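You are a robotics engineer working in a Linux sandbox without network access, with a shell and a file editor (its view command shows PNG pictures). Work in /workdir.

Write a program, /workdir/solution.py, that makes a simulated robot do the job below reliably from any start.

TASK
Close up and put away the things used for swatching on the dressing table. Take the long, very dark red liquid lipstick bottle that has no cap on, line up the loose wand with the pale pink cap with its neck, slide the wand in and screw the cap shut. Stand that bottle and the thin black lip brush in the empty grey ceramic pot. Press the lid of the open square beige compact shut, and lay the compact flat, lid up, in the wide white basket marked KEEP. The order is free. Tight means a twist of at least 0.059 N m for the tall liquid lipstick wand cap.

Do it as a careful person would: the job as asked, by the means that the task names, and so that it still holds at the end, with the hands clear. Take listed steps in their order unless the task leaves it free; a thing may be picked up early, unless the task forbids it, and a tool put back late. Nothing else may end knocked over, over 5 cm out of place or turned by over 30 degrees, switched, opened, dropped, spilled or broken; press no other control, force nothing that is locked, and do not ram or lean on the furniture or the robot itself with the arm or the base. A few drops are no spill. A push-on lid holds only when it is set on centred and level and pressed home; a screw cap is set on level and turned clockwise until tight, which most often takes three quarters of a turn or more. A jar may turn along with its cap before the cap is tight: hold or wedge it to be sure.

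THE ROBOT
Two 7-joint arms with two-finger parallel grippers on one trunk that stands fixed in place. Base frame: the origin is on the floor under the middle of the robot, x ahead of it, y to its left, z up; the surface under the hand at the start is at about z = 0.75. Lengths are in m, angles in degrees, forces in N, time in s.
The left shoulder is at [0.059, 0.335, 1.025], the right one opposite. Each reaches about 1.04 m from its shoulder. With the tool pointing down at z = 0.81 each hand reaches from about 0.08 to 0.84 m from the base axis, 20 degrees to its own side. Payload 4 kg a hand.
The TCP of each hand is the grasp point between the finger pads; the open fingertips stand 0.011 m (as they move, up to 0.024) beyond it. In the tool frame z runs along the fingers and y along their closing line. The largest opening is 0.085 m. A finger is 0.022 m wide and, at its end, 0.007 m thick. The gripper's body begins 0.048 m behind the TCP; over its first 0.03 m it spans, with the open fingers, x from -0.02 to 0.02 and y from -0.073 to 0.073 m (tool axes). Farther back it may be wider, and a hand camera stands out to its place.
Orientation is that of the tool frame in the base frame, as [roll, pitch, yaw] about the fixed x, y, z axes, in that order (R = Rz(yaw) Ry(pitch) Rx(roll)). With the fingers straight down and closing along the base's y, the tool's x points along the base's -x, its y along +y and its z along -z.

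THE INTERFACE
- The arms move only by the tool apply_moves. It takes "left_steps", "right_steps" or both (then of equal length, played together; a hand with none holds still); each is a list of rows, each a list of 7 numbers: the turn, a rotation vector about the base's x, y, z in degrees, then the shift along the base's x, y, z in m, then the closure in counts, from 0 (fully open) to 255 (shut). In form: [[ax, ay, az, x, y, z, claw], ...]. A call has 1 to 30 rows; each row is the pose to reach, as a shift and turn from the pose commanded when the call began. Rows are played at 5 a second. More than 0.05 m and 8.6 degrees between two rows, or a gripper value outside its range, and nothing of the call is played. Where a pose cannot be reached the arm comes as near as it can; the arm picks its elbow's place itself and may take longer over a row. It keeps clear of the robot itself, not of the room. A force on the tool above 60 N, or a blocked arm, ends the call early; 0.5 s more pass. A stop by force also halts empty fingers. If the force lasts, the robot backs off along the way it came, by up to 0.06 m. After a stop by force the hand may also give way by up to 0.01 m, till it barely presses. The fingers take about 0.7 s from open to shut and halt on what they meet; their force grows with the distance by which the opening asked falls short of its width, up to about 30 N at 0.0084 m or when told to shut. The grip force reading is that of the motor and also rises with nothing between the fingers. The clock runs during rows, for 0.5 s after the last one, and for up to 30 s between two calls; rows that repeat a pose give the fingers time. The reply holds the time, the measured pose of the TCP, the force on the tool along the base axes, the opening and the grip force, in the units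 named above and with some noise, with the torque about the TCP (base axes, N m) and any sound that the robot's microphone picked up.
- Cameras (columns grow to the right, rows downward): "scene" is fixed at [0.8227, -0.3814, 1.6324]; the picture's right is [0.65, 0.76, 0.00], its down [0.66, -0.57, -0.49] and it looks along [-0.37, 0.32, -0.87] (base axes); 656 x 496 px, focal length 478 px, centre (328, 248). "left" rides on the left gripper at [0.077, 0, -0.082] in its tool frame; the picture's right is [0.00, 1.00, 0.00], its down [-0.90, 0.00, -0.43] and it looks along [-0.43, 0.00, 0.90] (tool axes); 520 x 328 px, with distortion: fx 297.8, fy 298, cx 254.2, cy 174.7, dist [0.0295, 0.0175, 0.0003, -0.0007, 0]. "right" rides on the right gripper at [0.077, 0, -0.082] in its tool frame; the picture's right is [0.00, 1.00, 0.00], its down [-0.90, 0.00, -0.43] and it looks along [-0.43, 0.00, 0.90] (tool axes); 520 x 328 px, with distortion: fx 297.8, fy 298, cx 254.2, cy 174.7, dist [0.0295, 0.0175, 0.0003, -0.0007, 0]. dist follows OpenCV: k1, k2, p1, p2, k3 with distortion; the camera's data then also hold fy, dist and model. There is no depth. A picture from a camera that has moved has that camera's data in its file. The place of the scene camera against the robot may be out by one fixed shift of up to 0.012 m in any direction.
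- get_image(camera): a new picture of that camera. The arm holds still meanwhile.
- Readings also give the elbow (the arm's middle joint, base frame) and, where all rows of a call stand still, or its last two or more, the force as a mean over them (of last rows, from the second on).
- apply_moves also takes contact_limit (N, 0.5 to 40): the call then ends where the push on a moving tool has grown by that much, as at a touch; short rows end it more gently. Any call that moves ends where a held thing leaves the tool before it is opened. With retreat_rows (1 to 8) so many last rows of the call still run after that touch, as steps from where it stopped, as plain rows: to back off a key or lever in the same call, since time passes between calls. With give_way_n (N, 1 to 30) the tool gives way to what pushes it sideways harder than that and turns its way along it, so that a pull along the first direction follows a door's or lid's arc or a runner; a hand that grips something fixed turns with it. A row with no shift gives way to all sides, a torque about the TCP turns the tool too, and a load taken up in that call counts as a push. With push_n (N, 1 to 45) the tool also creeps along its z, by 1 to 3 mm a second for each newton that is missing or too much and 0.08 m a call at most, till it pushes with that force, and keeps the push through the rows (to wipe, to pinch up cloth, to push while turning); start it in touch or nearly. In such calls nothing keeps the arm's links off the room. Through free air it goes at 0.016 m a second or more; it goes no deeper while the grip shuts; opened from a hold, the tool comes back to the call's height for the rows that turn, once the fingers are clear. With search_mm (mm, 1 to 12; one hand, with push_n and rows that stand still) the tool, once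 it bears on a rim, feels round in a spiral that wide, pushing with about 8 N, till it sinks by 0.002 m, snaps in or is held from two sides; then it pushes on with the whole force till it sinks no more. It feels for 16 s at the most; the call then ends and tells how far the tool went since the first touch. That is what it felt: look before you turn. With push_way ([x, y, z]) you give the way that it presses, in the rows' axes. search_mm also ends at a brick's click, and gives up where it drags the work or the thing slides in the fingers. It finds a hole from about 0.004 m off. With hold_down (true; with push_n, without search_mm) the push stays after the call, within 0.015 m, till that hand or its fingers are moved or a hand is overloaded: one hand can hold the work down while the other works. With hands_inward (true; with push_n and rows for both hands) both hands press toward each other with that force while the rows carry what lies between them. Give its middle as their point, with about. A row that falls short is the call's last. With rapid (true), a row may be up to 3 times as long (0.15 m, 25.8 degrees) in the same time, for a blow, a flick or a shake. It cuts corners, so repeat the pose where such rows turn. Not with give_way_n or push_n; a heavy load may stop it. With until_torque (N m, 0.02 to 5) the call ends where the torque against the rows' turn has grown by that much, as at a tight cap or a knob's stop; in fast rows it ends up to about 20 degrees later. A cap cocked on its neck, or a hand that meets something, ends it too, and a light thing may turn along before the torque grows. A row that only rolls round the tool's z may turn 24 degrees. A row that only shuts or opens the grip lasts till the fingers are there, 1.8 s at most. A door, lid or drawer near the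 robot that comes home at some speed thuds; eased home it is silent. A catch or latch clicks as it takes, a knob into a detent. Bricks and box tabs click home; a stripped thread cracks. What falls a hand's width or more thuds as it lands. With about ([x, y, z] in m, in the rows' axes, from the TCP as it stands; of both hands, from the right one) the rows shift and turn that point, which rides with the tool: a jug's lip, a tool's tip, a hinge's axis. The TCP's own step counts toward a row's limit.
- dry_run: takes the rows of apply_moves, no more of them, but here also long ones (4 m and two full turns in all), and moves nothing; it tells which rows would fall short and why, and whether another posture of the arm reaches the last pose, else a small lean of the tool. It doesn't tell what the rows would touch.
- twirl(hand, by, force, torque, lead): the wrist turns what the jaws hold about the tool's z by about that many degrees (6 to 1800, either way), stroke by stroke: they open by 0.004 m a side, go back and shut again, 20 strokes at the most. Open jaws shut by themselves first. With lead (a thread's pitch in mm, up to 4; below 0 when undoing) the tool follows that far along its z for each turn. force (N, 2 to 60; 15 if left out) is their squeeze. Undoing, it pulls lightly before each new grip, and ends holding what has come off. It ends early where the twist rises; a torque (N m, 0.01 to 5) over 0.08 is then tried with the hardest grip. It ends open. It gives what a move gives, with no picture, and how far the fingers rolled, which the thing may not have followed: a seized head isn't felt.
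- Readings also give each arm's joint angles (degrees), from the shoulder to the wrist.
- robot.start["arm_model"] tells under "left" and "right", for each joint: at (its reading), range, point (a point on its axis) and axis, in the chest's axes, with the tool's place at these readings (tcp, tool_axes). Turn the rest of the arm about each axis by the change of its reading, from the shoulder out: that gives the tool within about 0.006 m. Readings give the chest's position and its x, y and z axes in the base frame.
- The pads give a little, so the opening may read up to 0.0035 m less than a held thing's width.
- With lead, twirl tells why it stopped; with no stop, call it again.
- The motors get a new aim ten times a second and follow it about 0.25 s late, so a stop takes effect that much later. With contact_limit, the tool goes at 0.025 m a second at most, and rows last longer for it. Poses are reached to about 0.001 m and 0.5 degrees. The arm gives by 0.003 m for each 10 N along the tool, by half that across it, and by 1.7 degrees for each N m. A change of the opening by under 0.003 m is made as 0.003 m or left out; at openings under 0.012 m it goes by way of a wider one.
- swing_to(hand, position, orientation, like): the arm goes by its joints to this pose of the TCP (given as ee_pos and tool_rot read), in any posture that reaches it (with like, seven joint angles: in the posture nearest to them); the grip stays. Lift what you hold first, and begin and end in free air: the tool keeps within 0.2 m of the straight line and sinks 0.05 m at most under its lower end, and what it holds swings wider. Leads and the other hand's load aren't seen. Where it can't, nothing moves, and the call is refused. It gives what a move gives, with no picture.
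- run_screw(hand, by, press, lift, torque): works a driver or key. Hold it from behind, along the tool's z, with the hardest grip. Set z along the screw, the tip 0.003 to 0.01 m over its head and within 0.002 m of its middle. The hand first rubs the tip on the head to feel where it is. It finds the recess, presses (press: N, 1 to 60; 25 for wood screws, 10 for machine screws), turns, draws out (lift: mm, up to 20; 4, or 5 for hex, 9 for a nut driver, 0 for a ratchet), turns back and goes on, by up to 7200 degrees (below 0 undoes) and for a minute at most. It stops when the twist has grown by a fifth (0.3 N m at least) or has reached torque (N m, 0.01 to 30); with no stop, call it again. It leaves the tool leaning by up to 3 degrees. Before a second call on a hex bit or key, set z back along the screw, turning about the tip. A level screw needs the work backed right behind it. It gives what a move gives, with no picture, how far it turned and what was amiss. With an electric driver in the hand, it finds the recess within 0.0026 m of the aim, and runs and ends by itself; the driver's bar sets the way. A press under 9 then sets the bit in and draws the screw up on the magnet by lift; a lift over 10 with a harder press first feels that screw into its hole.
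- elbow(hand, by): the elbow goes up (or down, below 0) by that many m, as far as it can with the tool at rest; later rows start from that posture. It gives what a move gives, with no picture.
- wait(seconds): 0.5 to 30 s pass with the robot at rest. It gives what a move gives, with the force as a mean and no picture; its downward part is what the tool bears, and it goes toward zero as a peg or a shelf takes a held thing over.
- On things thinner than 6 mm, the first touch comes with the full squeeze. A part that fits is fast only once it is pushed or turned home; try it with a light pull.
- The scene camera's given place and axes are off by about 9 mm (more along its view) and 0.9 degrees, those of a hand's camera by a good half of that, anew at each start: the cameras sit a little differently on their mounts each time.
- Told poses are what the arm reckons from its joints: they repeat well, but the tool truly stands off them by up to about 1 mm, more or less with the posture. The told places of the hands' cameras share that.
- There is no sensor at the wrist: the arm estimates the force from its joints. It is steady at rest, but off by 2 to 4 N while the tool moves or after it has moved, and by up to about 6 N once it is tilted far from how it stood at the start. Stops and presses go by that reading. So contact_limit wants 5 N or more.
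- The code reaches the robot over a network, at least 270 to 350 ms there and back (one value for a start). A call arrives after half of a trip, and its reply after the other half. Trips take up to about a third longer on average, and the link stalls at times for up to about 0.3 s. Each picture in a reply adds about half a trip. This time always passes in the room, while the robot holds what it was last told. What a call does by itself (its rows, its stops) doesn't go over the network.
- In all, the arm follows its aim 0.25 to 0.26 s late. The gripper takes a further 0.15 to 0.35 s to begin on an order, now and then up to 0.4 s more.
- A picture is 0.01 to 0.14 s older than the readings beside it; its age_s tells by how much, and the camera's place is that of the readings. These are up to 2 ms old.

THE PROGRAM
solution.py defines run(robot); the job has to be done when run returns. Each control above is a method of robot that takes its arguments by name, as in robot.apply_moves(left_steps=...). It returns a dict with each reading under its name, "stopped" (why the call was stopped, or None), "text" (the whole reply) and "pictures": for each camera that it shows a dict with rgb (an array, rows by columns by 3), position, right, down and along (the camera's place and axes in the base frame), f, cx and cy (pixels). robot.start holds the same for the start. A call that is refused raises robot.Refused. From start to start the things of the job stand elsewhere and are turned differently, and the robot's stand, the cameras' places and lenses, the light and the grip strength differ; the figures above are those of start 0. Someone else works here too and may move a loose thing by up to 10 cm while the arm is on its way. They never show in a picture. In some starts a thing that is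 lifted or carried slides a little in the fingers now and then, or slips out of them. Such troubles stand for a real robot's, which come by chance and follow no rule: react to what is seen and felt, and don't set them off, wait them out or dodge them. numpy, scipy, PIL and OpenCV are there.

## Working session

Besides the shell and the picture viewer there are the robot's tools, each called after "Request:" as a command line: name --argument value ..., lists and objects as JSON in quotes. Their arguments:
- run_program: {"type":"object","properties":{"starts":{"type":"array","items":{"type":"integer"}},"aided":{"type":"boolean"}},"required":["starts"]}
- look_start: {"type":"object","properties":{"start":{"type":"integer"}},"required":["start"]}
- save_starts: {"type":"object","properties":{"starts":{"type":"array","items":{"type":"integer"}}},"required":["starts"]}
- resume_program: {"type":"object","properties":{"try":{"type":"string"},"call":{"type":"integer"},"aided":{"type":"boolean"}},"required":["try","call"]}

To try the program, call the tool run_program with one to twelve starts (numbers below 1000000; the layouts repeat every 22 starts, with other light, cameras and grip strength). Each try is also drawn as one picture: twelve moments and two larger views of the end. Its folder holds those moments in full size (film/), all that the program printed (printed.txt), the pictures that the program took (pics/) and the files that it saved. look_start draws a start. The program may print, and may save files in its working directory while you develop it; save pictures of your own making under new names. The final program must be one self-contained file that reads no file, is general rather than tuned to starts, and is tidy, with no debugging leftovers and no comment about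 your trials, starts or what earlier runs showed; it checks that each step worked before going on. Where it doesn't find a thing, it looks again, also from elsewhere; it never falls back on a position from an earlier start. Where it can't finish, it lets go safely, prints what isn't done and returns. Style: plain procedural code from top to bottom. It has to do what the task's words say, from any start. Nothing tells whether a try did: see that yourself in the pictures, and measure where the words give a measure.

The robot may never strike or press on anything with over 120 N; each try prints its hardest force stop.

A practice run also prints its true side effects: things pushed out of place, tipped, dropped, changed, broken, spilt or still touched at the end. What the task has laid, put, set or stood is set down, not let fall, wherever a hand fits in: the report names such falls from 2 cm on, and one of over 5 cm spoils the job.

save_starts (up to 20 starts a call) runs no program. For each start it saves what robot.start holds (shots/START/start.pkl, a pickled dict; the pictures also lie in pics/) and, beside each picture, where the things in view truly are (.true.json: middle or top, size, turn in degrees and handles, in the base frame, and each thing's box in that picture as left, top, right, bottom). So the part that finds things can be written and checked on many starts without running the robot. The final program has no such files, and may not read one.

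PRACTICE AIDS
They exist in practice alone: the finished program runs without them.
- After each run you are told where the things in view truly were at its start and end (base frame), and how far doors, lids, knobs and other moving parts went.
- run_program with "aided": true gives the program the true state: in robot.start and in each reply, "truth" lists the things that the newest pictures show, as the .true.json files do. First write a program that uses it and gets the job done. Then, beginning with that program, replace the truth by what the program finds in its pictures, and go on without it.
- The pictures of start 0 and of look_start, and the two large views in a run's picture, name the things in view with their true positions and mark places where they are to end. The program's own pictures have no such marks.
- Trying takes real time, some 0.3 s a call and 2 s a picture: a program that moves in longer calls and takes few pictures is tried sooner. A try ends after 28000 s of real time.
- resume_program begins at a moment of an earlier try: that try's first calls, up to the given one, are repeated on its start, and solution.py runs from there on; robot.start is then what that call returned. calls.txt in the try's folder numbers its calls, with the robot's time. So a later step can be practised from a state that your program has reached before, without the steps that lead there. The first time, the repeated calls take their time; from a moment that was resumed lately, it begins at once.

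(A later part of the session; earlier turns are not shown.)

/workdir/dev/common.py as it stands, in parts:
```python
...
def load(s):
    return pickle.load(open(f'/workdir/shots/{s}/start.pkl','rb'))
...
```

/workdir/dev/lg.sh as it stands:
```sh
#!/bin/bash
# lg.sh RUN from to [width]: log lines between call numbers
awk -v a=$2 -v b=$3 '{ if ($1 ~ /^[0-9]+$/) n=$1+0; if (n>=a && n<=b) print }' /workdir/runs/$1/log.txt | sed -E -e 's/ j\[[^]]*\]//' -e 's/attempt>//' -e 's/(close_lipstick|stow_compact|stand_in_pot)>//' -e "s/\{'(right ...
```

View /workdir/dev/m.png

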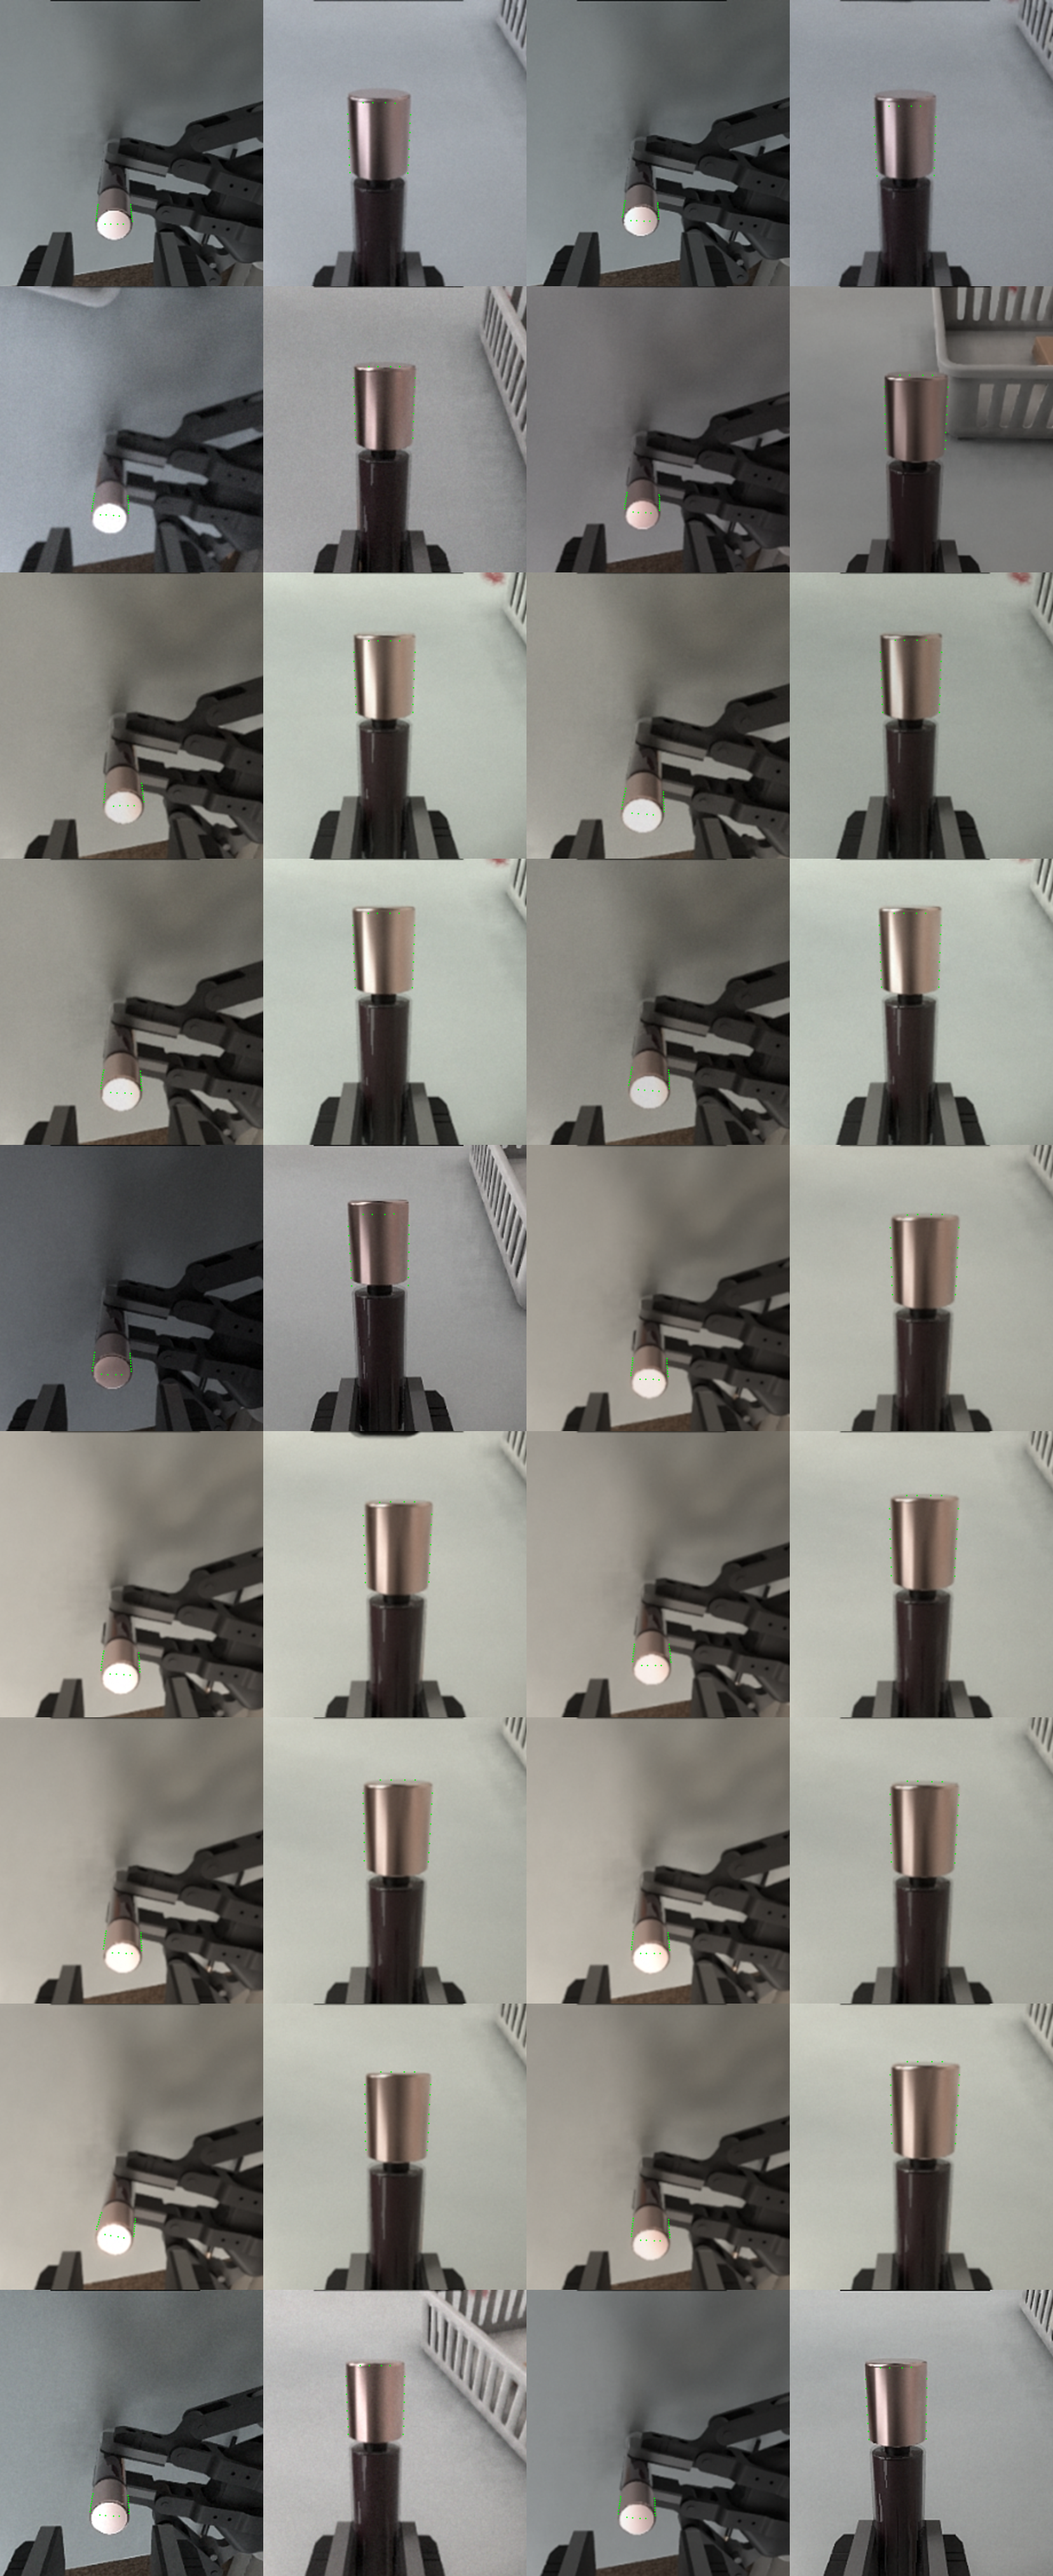

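Request:
run_program --starts '[14,70,71,72,74,75,76,77]' --aided true

```text
start 14: the program ran to its end; ended at 532 s after 233 calls; force stops 0; side effects: none; picture: runs/016_start14/film.png
truly, at the start (base frame, m): lip brush middle [0.403, -0.28, 0.753], turned -90.0 degrees; brush pot top [0.702, -0.358, 0.754], turned -115.0 degrees; tall liquid lipstick middle [0.434, 0.05, 0.758], turned -90.0 degrees; blush compact lid middle [0.469, -0.178, 0.793], turned to 80.0 degrees (shut 0.0, open 135.0); blush compact middle [0.497, -0.192, 0.754], turned 63.0 degrees; keep basket top [0.698, 0.05, 0.752], turned -90.0 degrees; tall liquid lipstick wand cap middle [0.485, 0.19, 0.758], turned -90.0 degrees; keep basket middle [0.698, 0.05, 0.778], turned -90.0 degrees; brush pot middle [0.702, -0.358, 0.792], turned -115.0 degrees; cooler door middle [0.787, -0.415, 0.88], turned to 0.0 degrees (shut 0.0, open 115.0); round liquid lipstick wand cap middle [0.66, 0.332, 0.758], turned -139.0 degrees; round liquid lipstick middle [0.645, 0.349, 0.758], turned -139.0 degrees
truly, at the end (base frame, m): lip brush middle [0.699, -0.373, 0.818], turned 5.0 degrees; brush pot top [0.702, -0.358, 0.754], turned -115.0 degrees; tall liquid lipstick middle [0.707, -0.361, 0.8], turned 141.0 degrees; blush compact lid middle [0.718, 0.069, 0.764], turned to -0.0 degrees (shut 0.0, open 135.0); blush compact middle [0.718, 0.069, 0.757], turned 91.0 degrees; keep basket top [0.698, 0.05, 0.752], turned -90.0 degrees; tall liquid lipstick wand cap middle [0.707, -0.361, 0.813], turned -19.0 degrees; brush pot middle [0.702, -0.358, 0.792], turned -115.0 degrees; cooler door middle [0.787, -0.415, 0.88], turned to 0.0 degrees (shut 0.0, open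 115.0)
truly, parts that move: blush compact lid turns from 0 (shut) to 135 (open) degrees: 80 at the start, -0 to 80 on the way, -0 at the end; cooler door turns from 0 (shut) to 115 (open) degrees: 0 at the start, 0 to 0 on the way, 0 at the end; lipstick carton flap turns from 0 (shut) to 170 (open) degrees: -0 at the start, -0 to -0 on the way, -0 at the end; lipstick carton flap turns from 0 (shut) to 170 (open) degrees: -0 at the start, -0 to -0 on the way, -0 at the end; lipstick carton flap turns from 0 (shut) to 170 (open) degrees: -0 at the start, -0 to -0 on the way, -0 at the end; parcel scale tare button slides from 0 (shut) to 2 (open) mm: -0 at the start, -0 to -0 on the way, -0 at the end
Done.

start 70: the program ran to its end; ended at 546 s after 242 calls; force stops 0; side effects: none; picture: runs/016_start70/film.png
truly, at the start (base frame, m): lip brush middle [0.453, -0.18, 0.753], turned -90.0 degrees; brush pot top [0.798, -0.109, 0.754], turned 162.0 degrees; tall liquid lipstick middle [0.484, 0.15, 0.758], turned -90.0 degrees; blush compact lid middle [0.507, -0.034, 0.793], turned to 80.0 degrees (shut 0.0, open 135.0); blush compact middle [0.502, -0.065, 0.754], turned -9.0 degrees; keep basket top [0.695, 0.093, 0.752], turned -98.0 degrees; tall liquid lipstick wand cap middle [0.535, 0.29, 0.758], turned -90.0 degrees; keep basket middle [0.695, 0.093, 0.778], turned -98.0 degrees; cooler door middle [0.837, -0.315, 0.88], turned to 0.0 degrees (shut 0.0, open 115.0); brush pot middle [0.798, -0.109, 0.792], turned 162.0 degrees; round liquid lipstick wand cap middle [0.71, 0.432, 0.758], turned -139.0 degrees; round liquid lipstick middle [0.696, 0.449, 0.758], turned -139.0 degrees; swatch tile middle [0.835, 0.343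, 0.753], turned 0.0 degrees; right unit top drawer middle [0.655, -0.24, 0.612], slid to 0.0 (shut 0.0, open 0.4)
truly, at the end (base frame, m): lip brush middle [0.797, -0.124, 0.818], turned 50.0 degrees; brush pot top [0.798, -0.109, 0.754], turned 162.0 degrees; tall liquid lipstick middle [0.803, -0.11, 0.8], turned 10.0 degrees; blush compact lid middle [0.682, 0.135, 0.764], turned to -0.0 degrees (shut 0.0, open 135.0); blush compact middle [0.682, 0.135, 0.757], turned 82.0 degrees; keep basket top [0.696, 0.093, 0.752], turned -98.0 degrees; round liquid lipstick middle [0.696, 0.449, 0.758], turned -139.0 degrees; lipstick carton flap middle [0.709, 0.548, 0.832], turned to -0.0 degrees (shut 0.0, open 170.0); clear-topped lipstick cap middle [0.7, 0.57, 0.803], turned -86.0 degrees; round liquid lipstick wand cap middle [0.71, 0.432, 0.758], turned -139.0 degrees; lipstick carton middle [0.709, 0.548, 0.792], turned -86.0 degrees; lipstick carton flap middle [0.736, 0.55, 0.832], turned to -0.0 degrees (shut 0.0, open 170.0); clear-topped lipstick cap middle [0.699, 0.589, 0.803], turned -86.0 degrees; clear-topped lipstick cap middle [0.696, 0.611, 0.803], turned -86.0 degrees; lipstick carton middle [0.736, 0.55, 0.792], turned -86.0 degrees; cooler door middle [0.837, -0.315, 0.88], turned to 0.0 degrees (shut 0.0, open 115.0)
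truly, parts that move: blush compact lid turns from 0 (shut) to 135 (open) degrees: 80 at the start, -0 to 80 on the way, -0 at the end; cooler door turns from 0 (shut) to 115 (open) degrees: 0 at the start, 0 to 0 on the way, 0 at the end; right unit top drawer slides from 0 (shut) to 400 (open) mm: 0 at the start, 0 to 0 on the way, 0 at the end; parcel scale tare button slides from 0 (shut) to 2 (open) mm: -0 at the start, -0 to -0 on the way, -0 at the end; right unit second drawer slides from 0 (shut) to 400 (open) mm: 0 at the start, 0 to 0 on the way, 0 at the end; make-up remover spray trigger turns from 0 (shut) to 20 (open) degrees: -0 at the start, -0 to -0 on the way, -0 at the end; lipstick carton flap turns from 0 (shut) to 170 (open) degrees: -0 at the start, -0 to -0 on the way, -0 at the end; lipstick carton flap turns from 0 (shut) to 170 (open) degrees: -0 at the start, -0 to -0 on the way, -0 at the end
Done.

start 71: the program ran to its end; ended at 465 s after 205 calls; force stops 0; side effects: none; picture: runs/016_start71/film.png
truly, at the start (base frame, m): lip brush middle [0.453, -0.28, 0.753], turned -90.0 degrees; brush pot top [0.788, -0.206, 0.754], turned -114.0 degrees; tall liquid lipstick middle [0.484, 0.05, 0.758], turned -90.0 degrees; blush compact lid middle [0.579, -0.229, 0.793], turned to 80.0 degrees (shut 0.0, open 135.0); blush compact middle [0.595, -0.202, 0.754], turned 149.0 degrees; keep basket top [0.695, -0.024, 0.752], turned -12.0 degrees; tall liquid lipstick wand cap middle [0.535, 0.19, 0.758], turned -90.0 degrees; keep basket middle [0.695, -0.024, 0.778], turned -12.0 degrees; cooler door middle [0.837, -0.415, 0.88], turned to 0.0 degrees (shut 0.0, open 115.0); brush pot middle [0.788,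 -0.206, 0.792], turned -114.0 degrees
truly, at the end (base frame, m): lip brush middle [0.768, -0.193, 0.827], turned 78.0 degrees; brush pot top [0.788, -0.206, 0.754], turned -114.0 degrees; tall liquid lipstick middle [0.797, -0.21, 0.8], turned 62.0 degrees; blush compact lid middle [0.69, -0.023, 0.764], turned to -0.0 degrees (shut 0.0, open 135.0); blush compact middle [0.69, -0.023, 0.757], turned 79.0 degrees; keep basket top [0.695, -0.024, 0.752], turned -12.0 degrees; cooler door middle [0.837, -0.415, 0.88], turned to 0.0 degrees (shut 0.0, open 115.0); tall liquid lipstick wand cap middle [0.797, -0.21, 0.813], turned -31.0 degrees
truly, parts that move: blush compact lid turns from 0 (shut) to 135 (open) degrees: 80 at the start, -0 to 80 on the way, -0 at the end; cooler door turns from 0 (shut) to 115 (open) degrees: 0 at the start, 0 to 0 on the way, 0 at the end; lipstick carton flap turns from 0 (shut) to 170 (open) degrees: -0 at the start, -0 to -0 on the way, -0 at the end; lipstick carton flap turns from 0 (shut) to 170 (open) degrees: -0 at the start, -0 to -0 on the way, -0 at the end; parcel scale tare button slides from 0 (shut) to 2 (open) mm: -0 at the start, -0 to -0 on the way, -0 at the end
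Done.

start 72: the program ran to its end; ended at 545 s after 239 calls; force stops 0; side effects: none; picture: runs/016_start72/film.png
truly, at the start (base frame, m): lip brush middle [0.453, -0.28, 0.753], turned -90.0 degrees; brush pot top [0.737, -0.309, 0.754], turned 148.0 degrees; tall liquid lipstick middle [0.484, 0.05, 0.758], turned -90.0 degrees; blush compact lid middle [0.507, -0.126, 0.793], turned to 80.0 degrees (shut 0.0, open 135.0); blush compact middle [0.478, -0.115, 0.754], turned -111.0 degrees; keep basket top [0.663, 0.018, 0.752], turned 83.0 degrees; tall liquid lipstick wand cap middle [0.535, 0.19, 0.758], turned -90.0 degrees; keep basket middle [0.663, 0.018, 0.778], turned 83.0 degrees; round liquid lipstick wand cap middle [0.71, 0.332, 0.758], turned -139.0 degrees; round liquid lipstick middle [0.696, 0.349, 0.758], turned -139.0 degrees; brush pot middle [0.737, -0.309, 0.792], turned 148.0 degrees; lipstick carton flap middle [0.709, 0.448, 0.832], turned to -0.0 degrees (shut 0.0, open 170.0); lipstick carton flap middle [0.736, 0.45, 0.832], turned to -0.0 degrees (shut 0.0, open 170.0); lipstick carton middle [0.709, 0.448, 0.792], turned -86.0 degrees; clear-topped lipstick cap middle [0.7, 0.47, 0.803], turned -86.0 degrees; swatch tile middle [0.835, 0.243, 0.753], turned 0.0 degrees
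truly, at the end (base frame, m): lip brush middle [0.733, -0.323, 0.818], turned 62.0 degrees; brush pot top [0.737, -0.309, 0.754], turned 148.0 degrees; tall liquid lipstick middle [0.742, -0.312, 0.8], turned 51.0 degrees; blush compact lid middle [0.646, 0.061, 0.764], turned to -0.0 degrees (shut 0.0, open 135.0); blush compact middle [0.646, 0.061, 0.757], turned -7.0 degrees; keep basket top [0.663, 0.018, 0.752], turned 83.0 degrees; tall liquid lipstick wand cap middle [0.742, -0.312, 0.813], turned -42.0 degrees; brush pot middle [0.737, -0.309, 0.792], turned 148.0 degrees; cooler door middle [0.837, -0.415, 0.88], turned to 0.0 degrees (shut 0.0, open 115.0)
truly, parts that move: blush compact lid turns from 0 (shut) to 135 (open) degrees: 80 at the start, -0 to 80 on the way, -0 at the end; lipstick carton flap turns from 0 (shut) to 170 (open) degrees: -0 at the start, -0 to -0 on the way, -0 at the end; lipstick carton flap turns from 0 (shut) to 170 (open) degrees: -0 at the start, -0 to -0 on the way, -0 at the end; lipstick twist barrel turns from 0 (shut) to 360 (open) degrees: -0 at the start, -0 to -0 on the way, -0 at the end; lipstick twist barrel turns from 0 (shut) to 360 (open) degrees: -0 at the start, -0 to -0 on the way, -0 at the end; cooler door turns from 0 (shut) to 115 (open) degrees: 0 at the start, 0 to 0 on the way, 0 at the end; parcel scale tare button slides from 0 (shut) to 2 (open) mm: -0 at the start, -0 to -0 on the way, -0 at the end
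Done.

start 74: the program ran to its end; ended at 524 s after 236 calls; force stops 0; side effects: none; picture: runs/016_start74/film.png
truly, at the start (base frame, m): lip brush middle [0.353, -0.18, 0.753], turned -90.0 degrees; brush pot top [0.7, -0.098, 0.754], turned -92.0 degrees; tall liquid lipstick middle [0.384, 0.15, 0.758], turned -90.0 degrees; blush compact lid middle [0.478, -0.177, 0.793], turned to 80.0 degrees (shut 0.0, open 135.0); blush compact middle [0.474, -0.208, 0.754], turned -7.0 degrees; keep basket top [0.601, 0.103, 0.752], turned 112.0 degrees; cooler door middle [0.737, -0.315, 0.88], turned to 0.0 degrees (shut 0.0, open 115.0); brush pot middle [0.7, -0.098, 0.792], turned -92.0 degrees; keep basket middle [0.601, 0.103, 0.778], turned 112.0 degrees; tall liquid lipstick wand cap middle [0.435, 0.29, 0.758], turned -90.0 degrees; desk calendar middle [0.82, -0.155, 0.785], turned -90.0 degrees; cosmetics cooler middle [0.855, -0.315, 0.875], turned -90.0 degrees; parcel scale tare button middle [0.779, -0.03, 0.769], slid to -0.0 (shut 0.0, open 0.002)
truly, at the end (base frame, m): lip brush middle [0.713, -0.096, 0.817], turned 72.0 degrees; brush pot top [0.7, -0.098, 0.754], turned -92.0 degrees; tall liquid lipstick middle [0.442, -0.053, 0.758], turned -120.0 degrees; blush compact lid middle [0.6, 0.101, 0.764], turned to -0.0 degrees (shut 0.0, open 135.0); blush compact middle [0.6, 0.101, 0.757], turned 112.0 degrees; keep basket top [0.601, 0.103, 0.752], turned 112.0 degrees; cooler door middle [0.737, -0.315, 0.88], turned to 0.0 degrees (shut 0.0, open 115.0); keep basket middle [0.601, 0.103, 0.778], turned 112.0 degrees; tall liquid lipstick wand cap middle [0.43, -0.046, 0.758], turned 60.0 degrees;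 brush pot middle [0.7, -0.098, 0.792], turned -92.0 degrees
truly, parts that move: blush compact lid turns from 0 (shut) to 135 (open) degrees: 80 at the start, -0 to 80 on the way, -0 at the end; cooler door turns from 0 (shut) to 115 (open) degrees: 0 at the start, 0 to 0 on the way, 0 at the end; parcel scale tare button slides from 0 (shut) to 2 (open) mm: -0 at the start, -0 to -0 on the way, -0 at the end
Not done: the liquid lipstick is not in the pot.

start 75: the program ran to its end; ended at 888 s after 402 calls; force stops 0; side effects: none; picture: runs/016_start75/film.png
truly, at the start (base frame, m): lip brush middle [0.353, -0.23, 0.753], turned -90.0 degrees; brush pot top [0.598, -0.114, 0.754], turned -7.0 degrees; tall liquid lipstick middle [0.384, 0.1, 0.758], turned -90.0 degrees; blush compact lid middle [0.369, -0.034, 0.793], turned to 80.0 degrees (shut 0.0, open 135.0); blush compact middle [0.341, -0.02, 0.754], turned -117.0 degrees; keep basket top [0.648, 0.1, 0.752], turned -90.0 degrees; tall liquid lipstick wand cap middle [0.435, 0.24, 0.758], turned -90.0 degrees; brush pot middle [0.598, -0.114, 0.792], turned -7.0 degrees; cooler door middle [0.737, -0.365, 0.88], turned to 0.0 degrees (shut 0.0, open 115.0); round liquid lipstick wand cap middle [0.61, 0.382, 0.758], turned -139.0 degrees; round liquid lipstick middle [0.596, 0.399, 0.758], turned -139.0 degrees; keep basket middle [0.648, 0.1, 0.778], turned -90.0 degrees; lipstick carton flap middle [0.609, 0.498, 0.832], turned to -0.0 degrees (shut 0.0, open 170.0); lipstick carton flap middle [0.636, 0.5, 0.832], turned to -0.0 degrees (shut 0.0, open 170.0); lipstick carton middle [0.609, 0.498, 0.792], turned -86.0 degrees; clear-topped lipstick cap middle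 [0.6, 0.52, 0.803], turned -86.0 degrees
truly, at the end (base frame, m): lip brush middle [0.383, -0.25, 0.753], turned 1.0 degrees; tall liquid lipstick middle [0.606, -0.113, 0.8], turned 87.0 degrees; blush compact lid middle [0.643, 0.095, 0.764], turned to -0.0 degrees (shut 0.0, open 135.0); blush compact middle [0.643, 0.095, 0.757], turned -90.0 degrees; keep basket top [0.648, 0.1, 0.752], turned -90.0 degrees; lipstick carton flap middle [0.609, 0.498, 0.832], turned to -0.0 degrees (shut 0.0, open 170.0); round liquid lipstick middle [0.596, 0.399, 0.758], turned -139.0 degrees; lipstick carton flap middle [0.636, 0.5, 0.832], turned to -0.0 degrees (shut 0.0, open 170.0); clear-topped lipstick cap middle [0.6, 0.52, 0.803], turned -86.0 degrees; lipstick twist barrel middle [0.6, 0.52, 0.8], turned to -0.0 degrees (shut 0.0, open 360.0); lipstick carton middle [0.609, 0.498, 0.792], turned -86.0 degrees; lipstick bullet middle [0.599, 0.539, 0.808], slid to -0.0 (shut 0.0, open 0.016); clear-topped lipstick cap middle [0.599, 0.539, 0.803], turned -86.0 degrees; lipstick twist barrel middle [0.599, 0.539, 0.8], turned to -0.0 degrees (shut 0.0, open 360.0); round liquid lipstick wand cap middle [0.61, 0.382, 0.758], turned -139.0 degrees; clear-topped lipstick cap middle [0.596, 0.561, 0.803], turned -86.0 degrees
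truly, parts that move: blush compact lid turns from 0 (shut) to 135 (open) degrees: 80 at the start, -0 to 80 on the way, -0 at the end; cooler door turns from 0 (shut) to 115 (open) degrees: 0 at the start, 0 to 0 on the way, 0 at the end; lipstick carton flap turns from 0 (shut) to 170 (open) degrees: -0 at the start, -0 to -0 on the way, -0 at the end; lipstick carton flap turns from 0 (shut) to 170 (open) degrees: -0 at the start, -0 to -0 on the way, -0 at the end; lipstick twist barrel turns from 0 (shut) to 360 (open) degrees: -0 at the start, -0 to -0 on the way, -0 at the end; lipstick twist barrel turns from 0 (shut) to 360 (open) degrees: -0 at the start, -0 to -0 on the way, -0 at the end; parcel scale tare button slides from 0 (shut) to 2 (open) mm: -0 at the start, -0 to -0 on the way, -0 at the end; make-up remover spray trigger turns from 0 (shut) to 20 (open) degrees: -0 at the start, -0 to -0 on the way, -0 at the end
Not done: the lip brush is not in the pot.

start 76: the program ran to its end; ended at 477 s after 214 calls; force stops 0; side effects: none; picture: runs/016_start76/film.png
truly, at the start (base frame, m): lip brush middle [0.403, -0.23, 0.753], turned -90.0 degrees; brush pot top [0.689, -0.26, 0.754], turned -101.0 degrees; tall liquid lipstick middle [0.434, 0.1, 0.758], turned -90.0 degrees; blush compact lid middle [0.408, -0.059, 0.793], turned to 80.0 degrees (shut 0.0, open 135.0); blush compact middle [0.388, -0.083, 0.754], turned -39.0 degrees; keep basket top [0.643, 0.119, 0.752], turned -178.0 degrees; brush pot middle [0.689, -0.26, 0.792], turned -101.0 degrees; tall liquid lipstick wand cap middle [0.485, 0.24, 0.758], turned -90.0 degrees; keep basket middle [0.643, 0.119, 0.778], turned -178.0 degrees; cooler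 door middle [0.787, -0.365, 0.88], turned to 0.0 degrees (shut 0.0, open 115.0); parcel scale tare button middle [0.829, -0.08, 0.769], slid to -0.0 (shut 0.0, open 0.002); desk calendar middle [0.87, -0.205, 0.785], turned -90.0 degrees; round liquid lipstick wand cap middle [0.66, 0.382, 0.758], turned -139.0 degrees; round liquid lipstick middle [0.646, 0.399, 0.758], turned -139.0 degrees
truly, at the end (base frame, m): lip brush middle [0.667, -0.25, 0.827], turned 63.0 degrees; brush pot top [0.689, -0.26, 0.754], turned -101.0 degrees; tall liquid lipstick middle [0.695, -0.262, 0.8], turned 38.0 degrees; blush compact lid middle [0.638, 0.118, 0.764], turned to -0.0 degrees (shut 0.0, open 135.0); blush compact middle [0.638, 0.118, 0.757], turned 92.0 degrees; keep basket top [0.643, 0.119, 0.752], turned -178.0 degrees; tall liquid lipstick wand cap middle [0.695, -0.262, 0.813], turned -67.0 degrees; brush pot middle [0.689, -0.26, 0.792], turned -101.0 degrees; cooler door middle [0.787, -0.365, 0.88], turned to 0.0 degrees (shut 0.0, open 115.0); keep basket middle [0.643, 0.119, 0.778], turned -178.0 degrees
truly, parts that move: blush compact lid turns from 0 (shut) to 135 (open) degrees: 80 at the start, -0 to 80 on the way, -0 at the end; cooler door turns from 0 (shut) to 115 (open) degrees: 0 at the start, 0 to 0 on the way, 0 at the end; parcel scale tare button slides from 0 (shut) to 2 (open) mm: -0 at the start, -0 to -0 on the way, -0 at the end; right unit top drawer slides from 0 (shut) to 400 (open) mm: 0 at the start, 0 to 0 on the way, 0 at the end; right unit second drawer slides from 0 (shut) to 400 (open) mm: 0 at the start, 0 to 0 on the way, 0 at the end
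Done.

start 77: the program ran to its end; ended at 838 s after 375 calls; force stops 0; side effects: none; picture: runs/016_start77/film.png
truly, at the start (base frame, m): lip brush middle [0.353, -0.23, 0.753], turned -90.0 degrees; brush pot top [0.57, -0.304, 0.754], turned -47.0 degrees; tall liquid lipstick middle [0.384, 0.1, 0.758], turned -90.0 degrees; blush compact lid middle [0.311, 0.022, 0.793], turned to 80.0 degrees (shut 0.0, open 135.0); blush compact middle [0.342, 0.02, 0.754], turned 87.0 degrees; keep basket top [0.64, 0.05, 0.752], turned -89.0 degrees; brush pot middle [0.57, -0.304, 0.792], turned -47.0 degrees; tall liquid lipstick wand cap middle [0.435, 0.24, 0.758], turned -90.0 degrees; keep basket middle [0.64, 0.05, 0.778], turned -89.0 degrees; cooler door middle [0.737, -0.365, 0.88], turned to 0.0 degrees (shut 0.0, open 115.0); round liquid lipstick wand cap middle [0.61, 0.382, 0.758], turned -139.0 degrees; round liquid lipstick middle [0.595, 0.399, 0.758], turned -139.0 degrees; swatch tile middle [0.735, 0.293, 0.753], turned 0.0 degrees; parcel scale tare button middle [0.779, -0.08, 0.769], slid to -0.0 (shut 0.0, open 0.002); desk calendar middle [0.82, -0.205, 0.785], turned -90.0 degrees; lipstick carton middle [0.609, 0.498, 0.792], turned -86.0 degrees
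truly, at the end (base frame, m): lip brush middle [0.578, -0.291, 0.818], turned 88.0 degrees; brush pot top [0.57, -0.304, 0.754], turned -48.0 degrees; tall liquid lipstick middle [0.572, -0.307, 0.8], turned -26.0 degrees; blush compact lid middle [0.618, 0.069, 0.764], turned to -0.0 degrees (shut 0.0, open 135.0); blush compact middle [0.618, 0.069, 0.757], turned -178.0 degrees; keep basket top [0.639, 0.05, 0.752], turned -89.0 degrees; tall liquid lipstick wand cap middle [0.572, -0.307, 0.813], turned -165.0 degrees; brush pot middle [0.57, -0.304, 0.792], turned -48.0 degrees; cooler door middle [0.737, -0.365, 0.88], turned to 0.0 degrees (shut 0.0, open 115.0)
truly, parts that move: blush compact lid turns from 0 (shut) to 135 (open) degrees: 80 at the start, -0 to 80 on the way, -0 at the end; cooler door turns from 0 (shut) to 115 (open) degrees: 0 at the start, 0 to 0 on the way, 0 at the end; parcel scale tare button slides from 0 (shut) to 2 (open) mm: -0 at the start, -0 to -0 on the way, -0 at the end
Done.
```

```bash
cd /workdir && python3 dev/sum.py '016*'
```

```text
016_start14 t532 Done. | hw.86/2 hb.89/3 hw.93/1 hb.99/1 hcb.98/0 focb.97/6 out.03 in0.99 fob.00/4 out.03 in1.00 turned 524.0 
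     ! 30:conf(basket 0.90) 83:STOP(the held thing left the t) 83:close_lipstick 211:near(brush 0.74) 
016_start70 t546 Done. | hw.91/5 hb.91/2 hw.99/0 hb.95/1 hcb.99/2 focb.97/3 out.03 in0.99 fob.96/1 out.07 in1.00 turned 524.0 
     ! 75:near(bottle 0.11) 75:still_there 75:take 75:close_lipstick 166:STOP(the held thing left the t) 166:stand_in_pot 
016_start71 t464 Done. | hw.93/2 hb.80/6 hw.97/0 hb.84/0 hcb.97/3 focb.98/4 out.03 in0.97 fob.00/5 out.03 in0.80 turned 524.0 
     ! 32:near(compact 0.05) 32:still_there 32:take 32:stow_compact 162:conf(pot 0.89) 
016_start72 t545 Done. | hw.93/2 hb.85/3 hw.99/0 hb.91/0 hcb.99/1 focb.95/3 out.03 in0.95 fob.57/7 fob.97/4 out.03 in1.00 turned 524.0 
     ! 93:STOP(the held thing left the t) 93:screw_cap 93:close_lipstick 172:conf(pot 0.90) 203:stand_in_pot 212:conf(pot 0.89) 
016_start74 t524 Not done: the liquid lipstick is not in the pot. | hw.83/1 hb.84/1 hw.93/0 hb.90/0 hcb.00/1 fob.00/4 out.03 in1.00 turned 524.0 
     ! 33:near(compact 0.05) 33:still_there 33:take 33:stow_compact 153:take 153:stand_in_pot 158:take 158:stand_in_pot 163:take 163:stand_in_pot 168:take 168:stand_in_pot 173:take 173:stand_in_pot 178:take 178:stand_in_pot 183:take 183:stand_in_pot 188:take 188:stand_in_pot 
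016_start75 t888 Not done: the lip brush is not in the pot. | hw.91/1 hb.92/4 hw.97/1 hb.97/0 hcb.98/1 focb.99/5 out.03 in0.99 in0.74 in0.76 in0.69 turned 524.0 
     ! 35:near(compact 0.80) 191:near(brush 0.74) 198:stand_in_pot 210:conf(brush 0.80) 214:near(brush 0.76) 221:stand_in_pot 233:conf(brush 0.84) 237:near(brush 0.79) 244:stand_in_pot 256:conf(brush 0.80) 262:conf(brush 0.80) 266:near(brush 0.74) 273:stand_in_pot 285:conf(brush 0.76) 291:conf(brush 0.78) 297:conf(brush 0.84) 301:near(brush 0.75) 308:stand_in_pot 320:conf(brush 0.75) 326:conf(brush 0.80) 330:near(brush 0.73) 337:stand_in_pot 349:conf(brush 0.81) 353:near(brush 0.75) ...
016_start76 t477 Done. | hw.90/1 hb.91/2 hw.97/0 hb.95/0 hcb.99/2 focb.96/6 out.03 in0.99 fob.98/4 out.03 in0.96 turned 524.0 
     ! 170:conf(pot 0.85) 
016_start77 t838 Done. | hw.91/1 hb.93/3 hw.98/1 hb.96/0 hcb.97/2 focb.99/2 out.03 in0.98 fob.00/4 out.03 in0.99 turned 524.0 
     ! 40:STOP(the held thing left the t) 40:lay 40:stow_compact 48:conf(basket 0.84) 57:STOP(the held thing left the t) 57:lay 57:stow_compact 63:conf(basket 0.86) 84:conf(basket 0.86) 117:STOP(the held thing left the t) 117:close_lipstick 150:STOP(the held thing left the t) 150:close_lipstick 203:STOP(the held thing left the t) 203:close_lipstick 354:near(brush 0.68) 
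```

```bash
cd /workdir/dev && ./lg.sh 016_start74 134 160 260
```

```text
134 t293 twirl l screw_cap>tighten_cap>twist_cap p[.4521,-.0232,.8586] F[-.3,-.9,1.0] w.0255/.0 {'right_mean force': [-4.25, 2.26, -.75], 'fingers rolled': 120.0, 'strokes': 2} wand((.45,-.046,.809),132.0,24)
 = twist_cap (.,120,.0750) -> False 
135 t297 l screw_cap>tighten_cap>twist_cap p[.4509,-.0245,.8589] F[-.2,-1.2,.7] w.0316/.0 
136 t311 twirl l screw_cap>tighten_cap>twist_cap p[.4514,-.0248,.8591] F[.2,-1.4,.8] w.0255/.2 STOP:the twist at the wrist rose to the torque asked for {'right_mean force': [-3.92, .97, -1.46], 'fingers rolled': 42.0, 'strokes': 2} bot((.45,-.052,.797),160.0,2
 = twist_cap (.,120,.0750) -> True 
137 t312 l screw_cap>tighten_cap>twist_cap p[.451,-.0237,.8588] F[1.6,.0,1.5] w.0316/.1 
138 t324 twirl l screw_cap>tighten_cap>twist_cap p[.4514,-.0242,.8593] F[.6,-.7,.4] w.0255/.0 STOP:the twist at the wrist rose to the torque asked for {'right_mean force': [-2.44, 1.83, -2.83], 'fingers rolled': 2.0, 'strokes': 2} bot((.45,-.052,.797),161.0,24
 = twist_cap (.,60,.1200) -> True 
 = tighten_cap (.) -> True 
139 t325 l screw_cap>set_fingers p[.4514,-.0242,.8593] F[.7,-.7,.4] w.0316/.0 
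140 t327 l screw_cap p[.4531,-.0029,.9053] F[.3,-1.8,.4] w.0316/.0 
 = screw_cap (.,[.447,-.04,.75]) -> True 
141 t330 l make_room>park>travel p[.4191,.3804,.9995] F[-1.2,-1.1,.6] w.0316/.0 
 = free_place (capped bottle,.) -> ([.4829,-.0765,.7585],[-.866,.5,.0]) 
142 t335 r lay_aside>lay>travel p[.4461,-.0545,.7912] F[-.6,1.6,-.7] w.0168/31.7 bot((.443,-.053,.776),-121.0,90) wand((.432,-.047,.776),61.0,90)
143 t336 r lay_aside>lay>feel p[.4453,-.0544,.7819] F[-.8,1.4,.8] w.0168/32.1 bot((.442,-.053,.766),-120.0,90) wand((.431,-.047,.766),62.0,90)
144 t338 r lay_aside>lay>feel p[.4453,-.0536,.7745] F[-.7,1.6,1.6] w.0168/31.6 STOP:F6 bot((.442,-.052,.759),-120.0,90) wand((.431,-.046,.759),61.0,90)
 = feel (.,right,[.4457,-.0542,.7729],.) -> .0016 
145 t339 r lay_aside>lay p[.4455,-.0536,.7752] F[-.9,2.2,.1] w.0168/31.8 bot((.442,-.052,.76),-120.0,90) wand((.431,-.046,.76),61.0,90)
146 t341 r lay_aside>lay>release>set_fingers p[.4453,-.0541,.775] F[-.7,1.4,-.1] w.0284/.1 bot((.442,-.053,.758),-120.0,90) wand((.43,-.046,.758),60.0,90)
147 t342 r lay_aside>lay p[.4454,-.0541,.8355] F[.1,.2,-2.0] w.0284/.2 
 = lay (.,right,([.4829,-.0765,.7585],[-.866,.5,.0])) -> True 
 = close_lipstick (.) -> True 
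148 t343 r free_hands>rise p[.4449,-.0538,.8798] F[-.7,1.3,-.4] w.0284/.1 
149 t349 r LOC>travel p[.5874,-.0987,.9727] F[-2.2,-.1,.4] w.0853/.1 
150 PIC right LOC 
 = best_of (.,(pot)) -> (.9970,([.701,-.0967,.75],[.9992,-.04,.0]),pot) 
151 t352 r lay_ready>LOC>travel p[.401,-.0497,.9236] F[-2.0,-.1,-.1] w.0853/.0 
152 PIC right lay_ready>LOC 
 = best_of (.,(capped bottle)) -> (1.0000,([.4845,-.0772,.7585],[-.866,.5,.0]),capped bottle) 
 = lay_ready (.,capped bottle,right,(.0980,-1,40)) -> True 
153 t355 r take>travel p[.3978,-.037,.9022] F[-1.4,-.4,.9] w.0325/.1 {'right hand out of reach, approached as far as the arm can': 'row 4 (row 4: joint 7 at its end (1 is at the shoulder); short by .005 m and 3.0 degrees)'}
 = take (.,right,capped bottle,(.0980,-1,40)) -> False 
 = stand_in_pot (.,capped bottle) -> False 
154 t357 r LOC>travel p[.5869,-.0973,.974] F[-2.9,-.4,-.6] w.0847/.0 
155 PIC right LOC 
 = best_of (.,(pot)) -> (.9931,([.7018,-.0967,.75],[.9977,-.0674,.0]),pot) 
156 t360 r lay_ready>LOC>travel p[.4024,-.0508,.9224] F[.1,.4,-1.0] w.0847/.1 
157 PIC right lay_ready>LOC 
 = best_of (.,(capped bottle)) -> (1.0000,([.4848,-.0772,.7585],[-.8663,.4995,.0]),capped bottle) 
 = lay_ready (.,capped bottle,right,(.0980,-1,40)) -> True 
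158 t362 r take>travel p[.3984,-.0373,.9017] F[-.3,1.6,.6] w.0325/.0 {'right hand out of reach, approached as far as the arm can': 'row 4 (row 4: joint 7 at its end (1 is at the shoulder); short by .005 m and 3.0 degrees)'}
 = take (.,right,capped bottle,(.0980,-1,40)) -> False 
 = stand_in_pot (.,capped bottle) -> False 
159 t365 r LOC>travel p[.5873,-.0964,.9721] F[-2.4,1.1,.4] w.0853/.1 
160 PIC right LOC 
 = best_of (.,(pot)) -> (.9909,([.7015,-.0967,.75],[.998,-.0625,.0]),pot) 
```

```bash
cd /workdir/dev && ./lg.sh 016_start75 186 212 260
```

```text
186 t425 r lay_ready>lay_aside>lay>release>set_fingers p[.3839,-.2547,.7763] F[.9,-1.0,1.2] w.018/.0 brush((.383,-.252,.753),.0,90)
187 t427 r lay_ready>lay_aside>lay p[.3836,-.254,.8362] F[-.7,-.6,.0] w.018/.0 
 = lay (.,right,([.384,-.176,.7535],[-.0,-1.0,.0])) -> True 
 = lay_ready (.,brush,right,(.1040,-1,40)) -> True 
188 t429 r take>travel>rise p[.3834,-.254,.8793] F[1.1,.3,.5] w.022/.1 
189 t431 r take>travel p[.3843,-.2896,.8814] F[-1.2,1.1,-.4] w.022/.1 
190 t432 r take>travel p[.3836,-.2879,.8347] F[-.2,-.5,1.2] w.022/.0 
191 PIC right take 
 = fit_near (.,brush,([.3835,-.1764,.7535],[.0035,-1.0,.0])) -> (.7434,([.3857,-.1769,.7535],[-.0215,-.9998,.0]))
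 = still_there (.,brush) -> True 
192 t435 r take p[.3832,-.2895,.8056] F[-.8,.7,1.2] w.022/.1 
193 t437 r take>feel p[.3836,-.2897,.784] F[-.7,-.4,1.1] w.022/.0 
194 t439 r take>feel p[.3836,-.2895,.7756] F[-1.4,-.9,2.5] w.022/.1 STOP:F7 
 = feel (.,right,[.3833,-.2893,.7755],.) -> .0001 
195 t440 r take p[.3828,-.2887,.7766] F[-.7,-.6,.4] w.022/.0 
196 t441 r take>set_fingers p[.383,-.2889,.7766] F[-.8,-.7,.3] w.0064/44.3 
 = take (.,right,brush,(.1040,-1,40)) -> True 
197 t443 r carry_to_pot p[.3832,-.2888,.8027] F[-.5,.0,-1.6] w.0064/44.0 brush((.383,-.252,.779),.0,90)
198 t445 r carry_to_pot><genexpr> p[.3763,-.2639,.8354] F[-1.1,-1.3,-.3] w.0064/44.0 {'right hand out of reach, approached as far as the arm can': 'row 8 (row 8: joint 4 at its end (1 is at the shoulder); short by .005 m and 5.0 degrees)'} brush((.382,-.238,.8
 = stand_in_pot (.,brush) -> False 
 = free_place (brush,.) -> ([.384,-.176,.7535],[-.0,-1.0,.0]) 
199 t448 r free_hands>lay_aside>lay>travel p[.384,-.288,.7947] F[-2.0,.1,.5] w.0064/44.2 brush((.383,-.251,.771),1.0,89)
200 t449 r free_hands>lay_aside>lay>feel p[.3839,-.2879,.7855] F[-1.0,-.8,1.1] w.0064/43.7 brush((.383,-.251,.762),1.0,90)
201 t451 r free_hands>lay_aside>lay>feel p[.384,-.2881,.7765] F[-.9,.5,2.4] w.0064/44.1 STOP:F7 brush((.383,-.251,.753),1.0,90)
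 = feel (.,right,[.384,-.288,.7766],.) -> -.0001 
202 t452 r free_hands>lay_aside>lay p[.3838,-.2882,.7775] F[-.3,-.3,1.2] w.0064/44.2 brush((.383,-.251,.754),1.0,90)
203 t454 r free_hands>lay_aside>lay>release>set_fingers p[.3839,-.2882,.7775] F[-.3,-.3,1.2] w.018/.0 brush((.383,-.251,.753),1.0,90)
204 t455 r free_hands>lay_aside>lay p[.3835,-.2887,.8378] F[-1.0,.0,-.6] w.018/.2 
 = lay (.,right,([.384,-.176,.7535],[-.0,-1.0,.0])) -> True 
205 t456 r free_hands>rise p[.3836,-.2884,.8799] F[-.2,-1.2,-1.0] w.018/.1 
206 t461 r LOC>travel p[.563,-.1141,.9729] F[.2,-1.8,2.1] w.0848/.1 
207 PIC right LOC 
 = best_of (.,(pot)) -> (.9421,([.598,-.1145,.75],[.993,.1185,.0]),pot) 
208 t464 r lay_ready>LOC>make_room>park>travel p[.4197,-.3802,1.0004] F[.5,.5,1.0] w.0848/.1 
209 t469 l lay_ready>LOC>travel p[.3493,-.2489,.9232] F[1.2,-.9,.3] w.0852/.0 
210 PIC left lay_ready>LOC 
 = best_of (.,(brush)) -> (.8014,([.3801,-.177,.7535],[.0025,-1.0,.0]),brush) 
 = lay_ready (.,brush,right,(.1040,-1,40)) -> True 
211 t474 l take>make_room>park>travel p[.4186,.3798,1.0002] F[1.0,-.9,.8] w.0852/.1 
212 t479 r take>travel p[.3797,-.2894,.8794] F[-.1,.2,.6] w.0224/.1 
```

```bash
cd /workdir && cat dev/lg.sh; grep -E '^(142|148|149|151|153) ' runs/016_start74/log.txt | cut -c1-200; grep -E '^(190|197|198) ' runs/016_start75/log.txt | cut -c1-200; python3 - <<'E'
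import pickle,glob
s=pickle.load(open(sorted(glob.glob('/workdir/shots/*/start.pkl'))[0],'rb'))
import pprint; pprint.pprint(s['arm_model'],width=200)
E
ls dev
```

```text
#!/bin/bash
# lg.sh RUN from to [width]: log lines between call numbers
awk -v a=$2 -v b=$3 '{ if ($1 ~ /^[0-9]+$/) n=$1+0; if (n>=a && n<=b) print }' /workdir/runs/$1/log.txt | sed -E -e 's/ j\[[^]]*\]//' -e 's/attempt>//' -e 's/(close_lipstick|stow_compact|stand_in_pot)>//' -e "s/\{'(right|left)_mean force': \[[^]]*\]\}//" -e 's/stopped in row ([0-9]+) \((left|right) hand\): the force on the tool changed/F\1/' -e 's/>look>photograph//' -e 's/locate>confirm>look_down/LOC/' -e 's/([^0-9])0\.([0-9])/\1.\2/g' -e "s/\{[^}]*'stops so far': [0-9]+\}//" -e 's/  +/ /g' | cut -c1-${4:-220}
142 t335  r attempt>close_lipstick>lay_aside>lay>travel p[0.4461,-0.0545,0.7912] F[-0.6,1.6,-0.7] w0.0168/31.7 j[49,42,22,100,157,-42,-45]   bot((0.443,-0.053,0.776),-121.0,90) wand((0.432,-0.047,0.77
148 t343  r attempt>free_hands>rise p[0.4449,-0.0538,0.8798] F[-0.7,1.3,-0.4] w0.0284/0.1 j[52,34,27,95,161,-55,-48]  
149 t349  r attempt>stand_in_pot>locate>confirm>look_down>travel p[0.5874,-0.0987,0.9727] F[-2.2,-0.1,0.4] w0.0853/0.1 j[73,44,77,94,130,-53,-167]  
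151 t352  r attempt>stand_in_pot>lay_ready>locate>confirm>look_down>travel p[0.401,-0.0497,0.9236] F[-2.0,-0.1,-0.1] w0.0853/0.0 j[103,71,113,118,108,-76,-158]  
153 t355  r attempt>stand_in_pot>take>travel p[0.3978,-0.037,0.9022] F[-1.4,-0.4,0.9] w0.0325/0.1 j[94,101,138,114,99,-107,-175]  {'right hand out of reach, approached as far as the arm can': 'row 4 (
190 t432  r attempt>stand_in_pot>take>travel p[0.3836,-0.2879,0.8347] F[-0.2,-0.5,1.2] w0.022/0.0 j[-62,51,-54,121,2,36,104]  
197 t443  r attempt>stand_in_pot>carry_to_pot p[0.3832,-0.2888,0.8027] F[-0.5,0.0,-1.6] w0.0064/44.0 j[-60,55,-51,123,4,29,104]   brush((0.383,-0.252,0.779),0.0,90)
198 t445  r attempt>stand_in_pot>carry_to_pot><genexpr> p[0.3763,-0.2639,0.8354] F[-1.1,-1.3,-0.3] w0.0064/44.0 j[-47,31,-47,144,17,-3,110]  {'right hand out of reach, approached as far as the arm can
{'left': {'at': [-6.23, 21.28, -26.22, 86.75, 9.58, 74.21, 158.98],
          'axis': [[0.0, 0.0, -1.0], [-0.1085, 0.9941, 0.0], [0.3608, 0.0394, 0.9318], [0.3119, 0.9365, -0.1603], [0.898, -0.3457, -0.2723], [0.3592, 0.9333, -0.0001], [-0.0003, 0.0, -1.0]],
          'point': [[0.06, 0.33, -0.1284], [0.0594, 0.3353, 0.0], [0.1346, 0.35, 0.196], [0.2085, 0.3523, 0.3931], [0.3937, 0.2743, 0.3374], [0.4888, 0.2375, 0.3085], [0.4887, 0.2373, 0.1411]],
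          'range': [[-175.0, 175.0], [-126.0, 126.0], [-175.0, 175.0], [2.0, 145.0], [-175.0, 175.0], [-117.0, 117.0], [-175.0, 175.0]],
          'slides': [False, False, False, False, False, False, False],
          'tcp': [0.4886, 0.2373, -0.001],
          'tool_axes': [[-1.0, 0.0005, 0.0003], [0.0005, 1.0, 0.0], [-0.0003, 0.0, -1.0]]},
 'right': {'at': [-10.1, 32.93, -46.9, 83.49, 24.4, 74.13, 141.1],
           'axis': [[0.0, 0.0, 1.0], [0.1754, 0.9845, 0.0], [-0.5352, 0.0954, -0.8393], [-0.4835, 0.7802, 0.397], [-0.7489, -0.6035, 0.2739], [-0.6275, 0.7786, -0.0003], [0.0002, 0.0005, 1.0]],
           'point': [[0.06, -0.33, -0.1284],
                     [0.0591, -0.3353, 0.0],
                     [0.1705, -0.3616, 0.1766],
                     [0.2801, -0.3767, 0.3557],
                     [0.4331, -0.246, 0.3011],
                     [0.5123, -0.1819, 0.2721],
                     [0.5121, -0.1819, 0.1046]],
           'range': [[-175.0, 175.0], [-126.0, 126.0], [-175.0, 175.0], [2.0, 145.0], [-175.0, 175.0], [-117.0, 117.0], [-175.0, 175.0]],
           'slides': [False, False, False, False, False, False, False],
           'tcp': [0.5121, -0.1819, -0.0374],
           'tool_axes': [[-1.0, 0.0005, 0.0002], [0.0005, 1.0, -0.0005], [-0.0002, -0.0005, -1.0]]}}
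base.py
common.py
e1.py
e2.py
e3.py
e4.py
e5.py
e6.py
k1.py
k2.py
k3.py
k4.py
kin.py
lg.sh
m.png
m0.png
m1.png
m2.png
m3.png
mont.py
mounts.pkl
pick.py
show.py
sum.py
t1.py
t2.py
t3.py
t4.py
t5.py
t6.py
t7.py
t8.py
t9.py
tab.py
v1.py
vis.py
```

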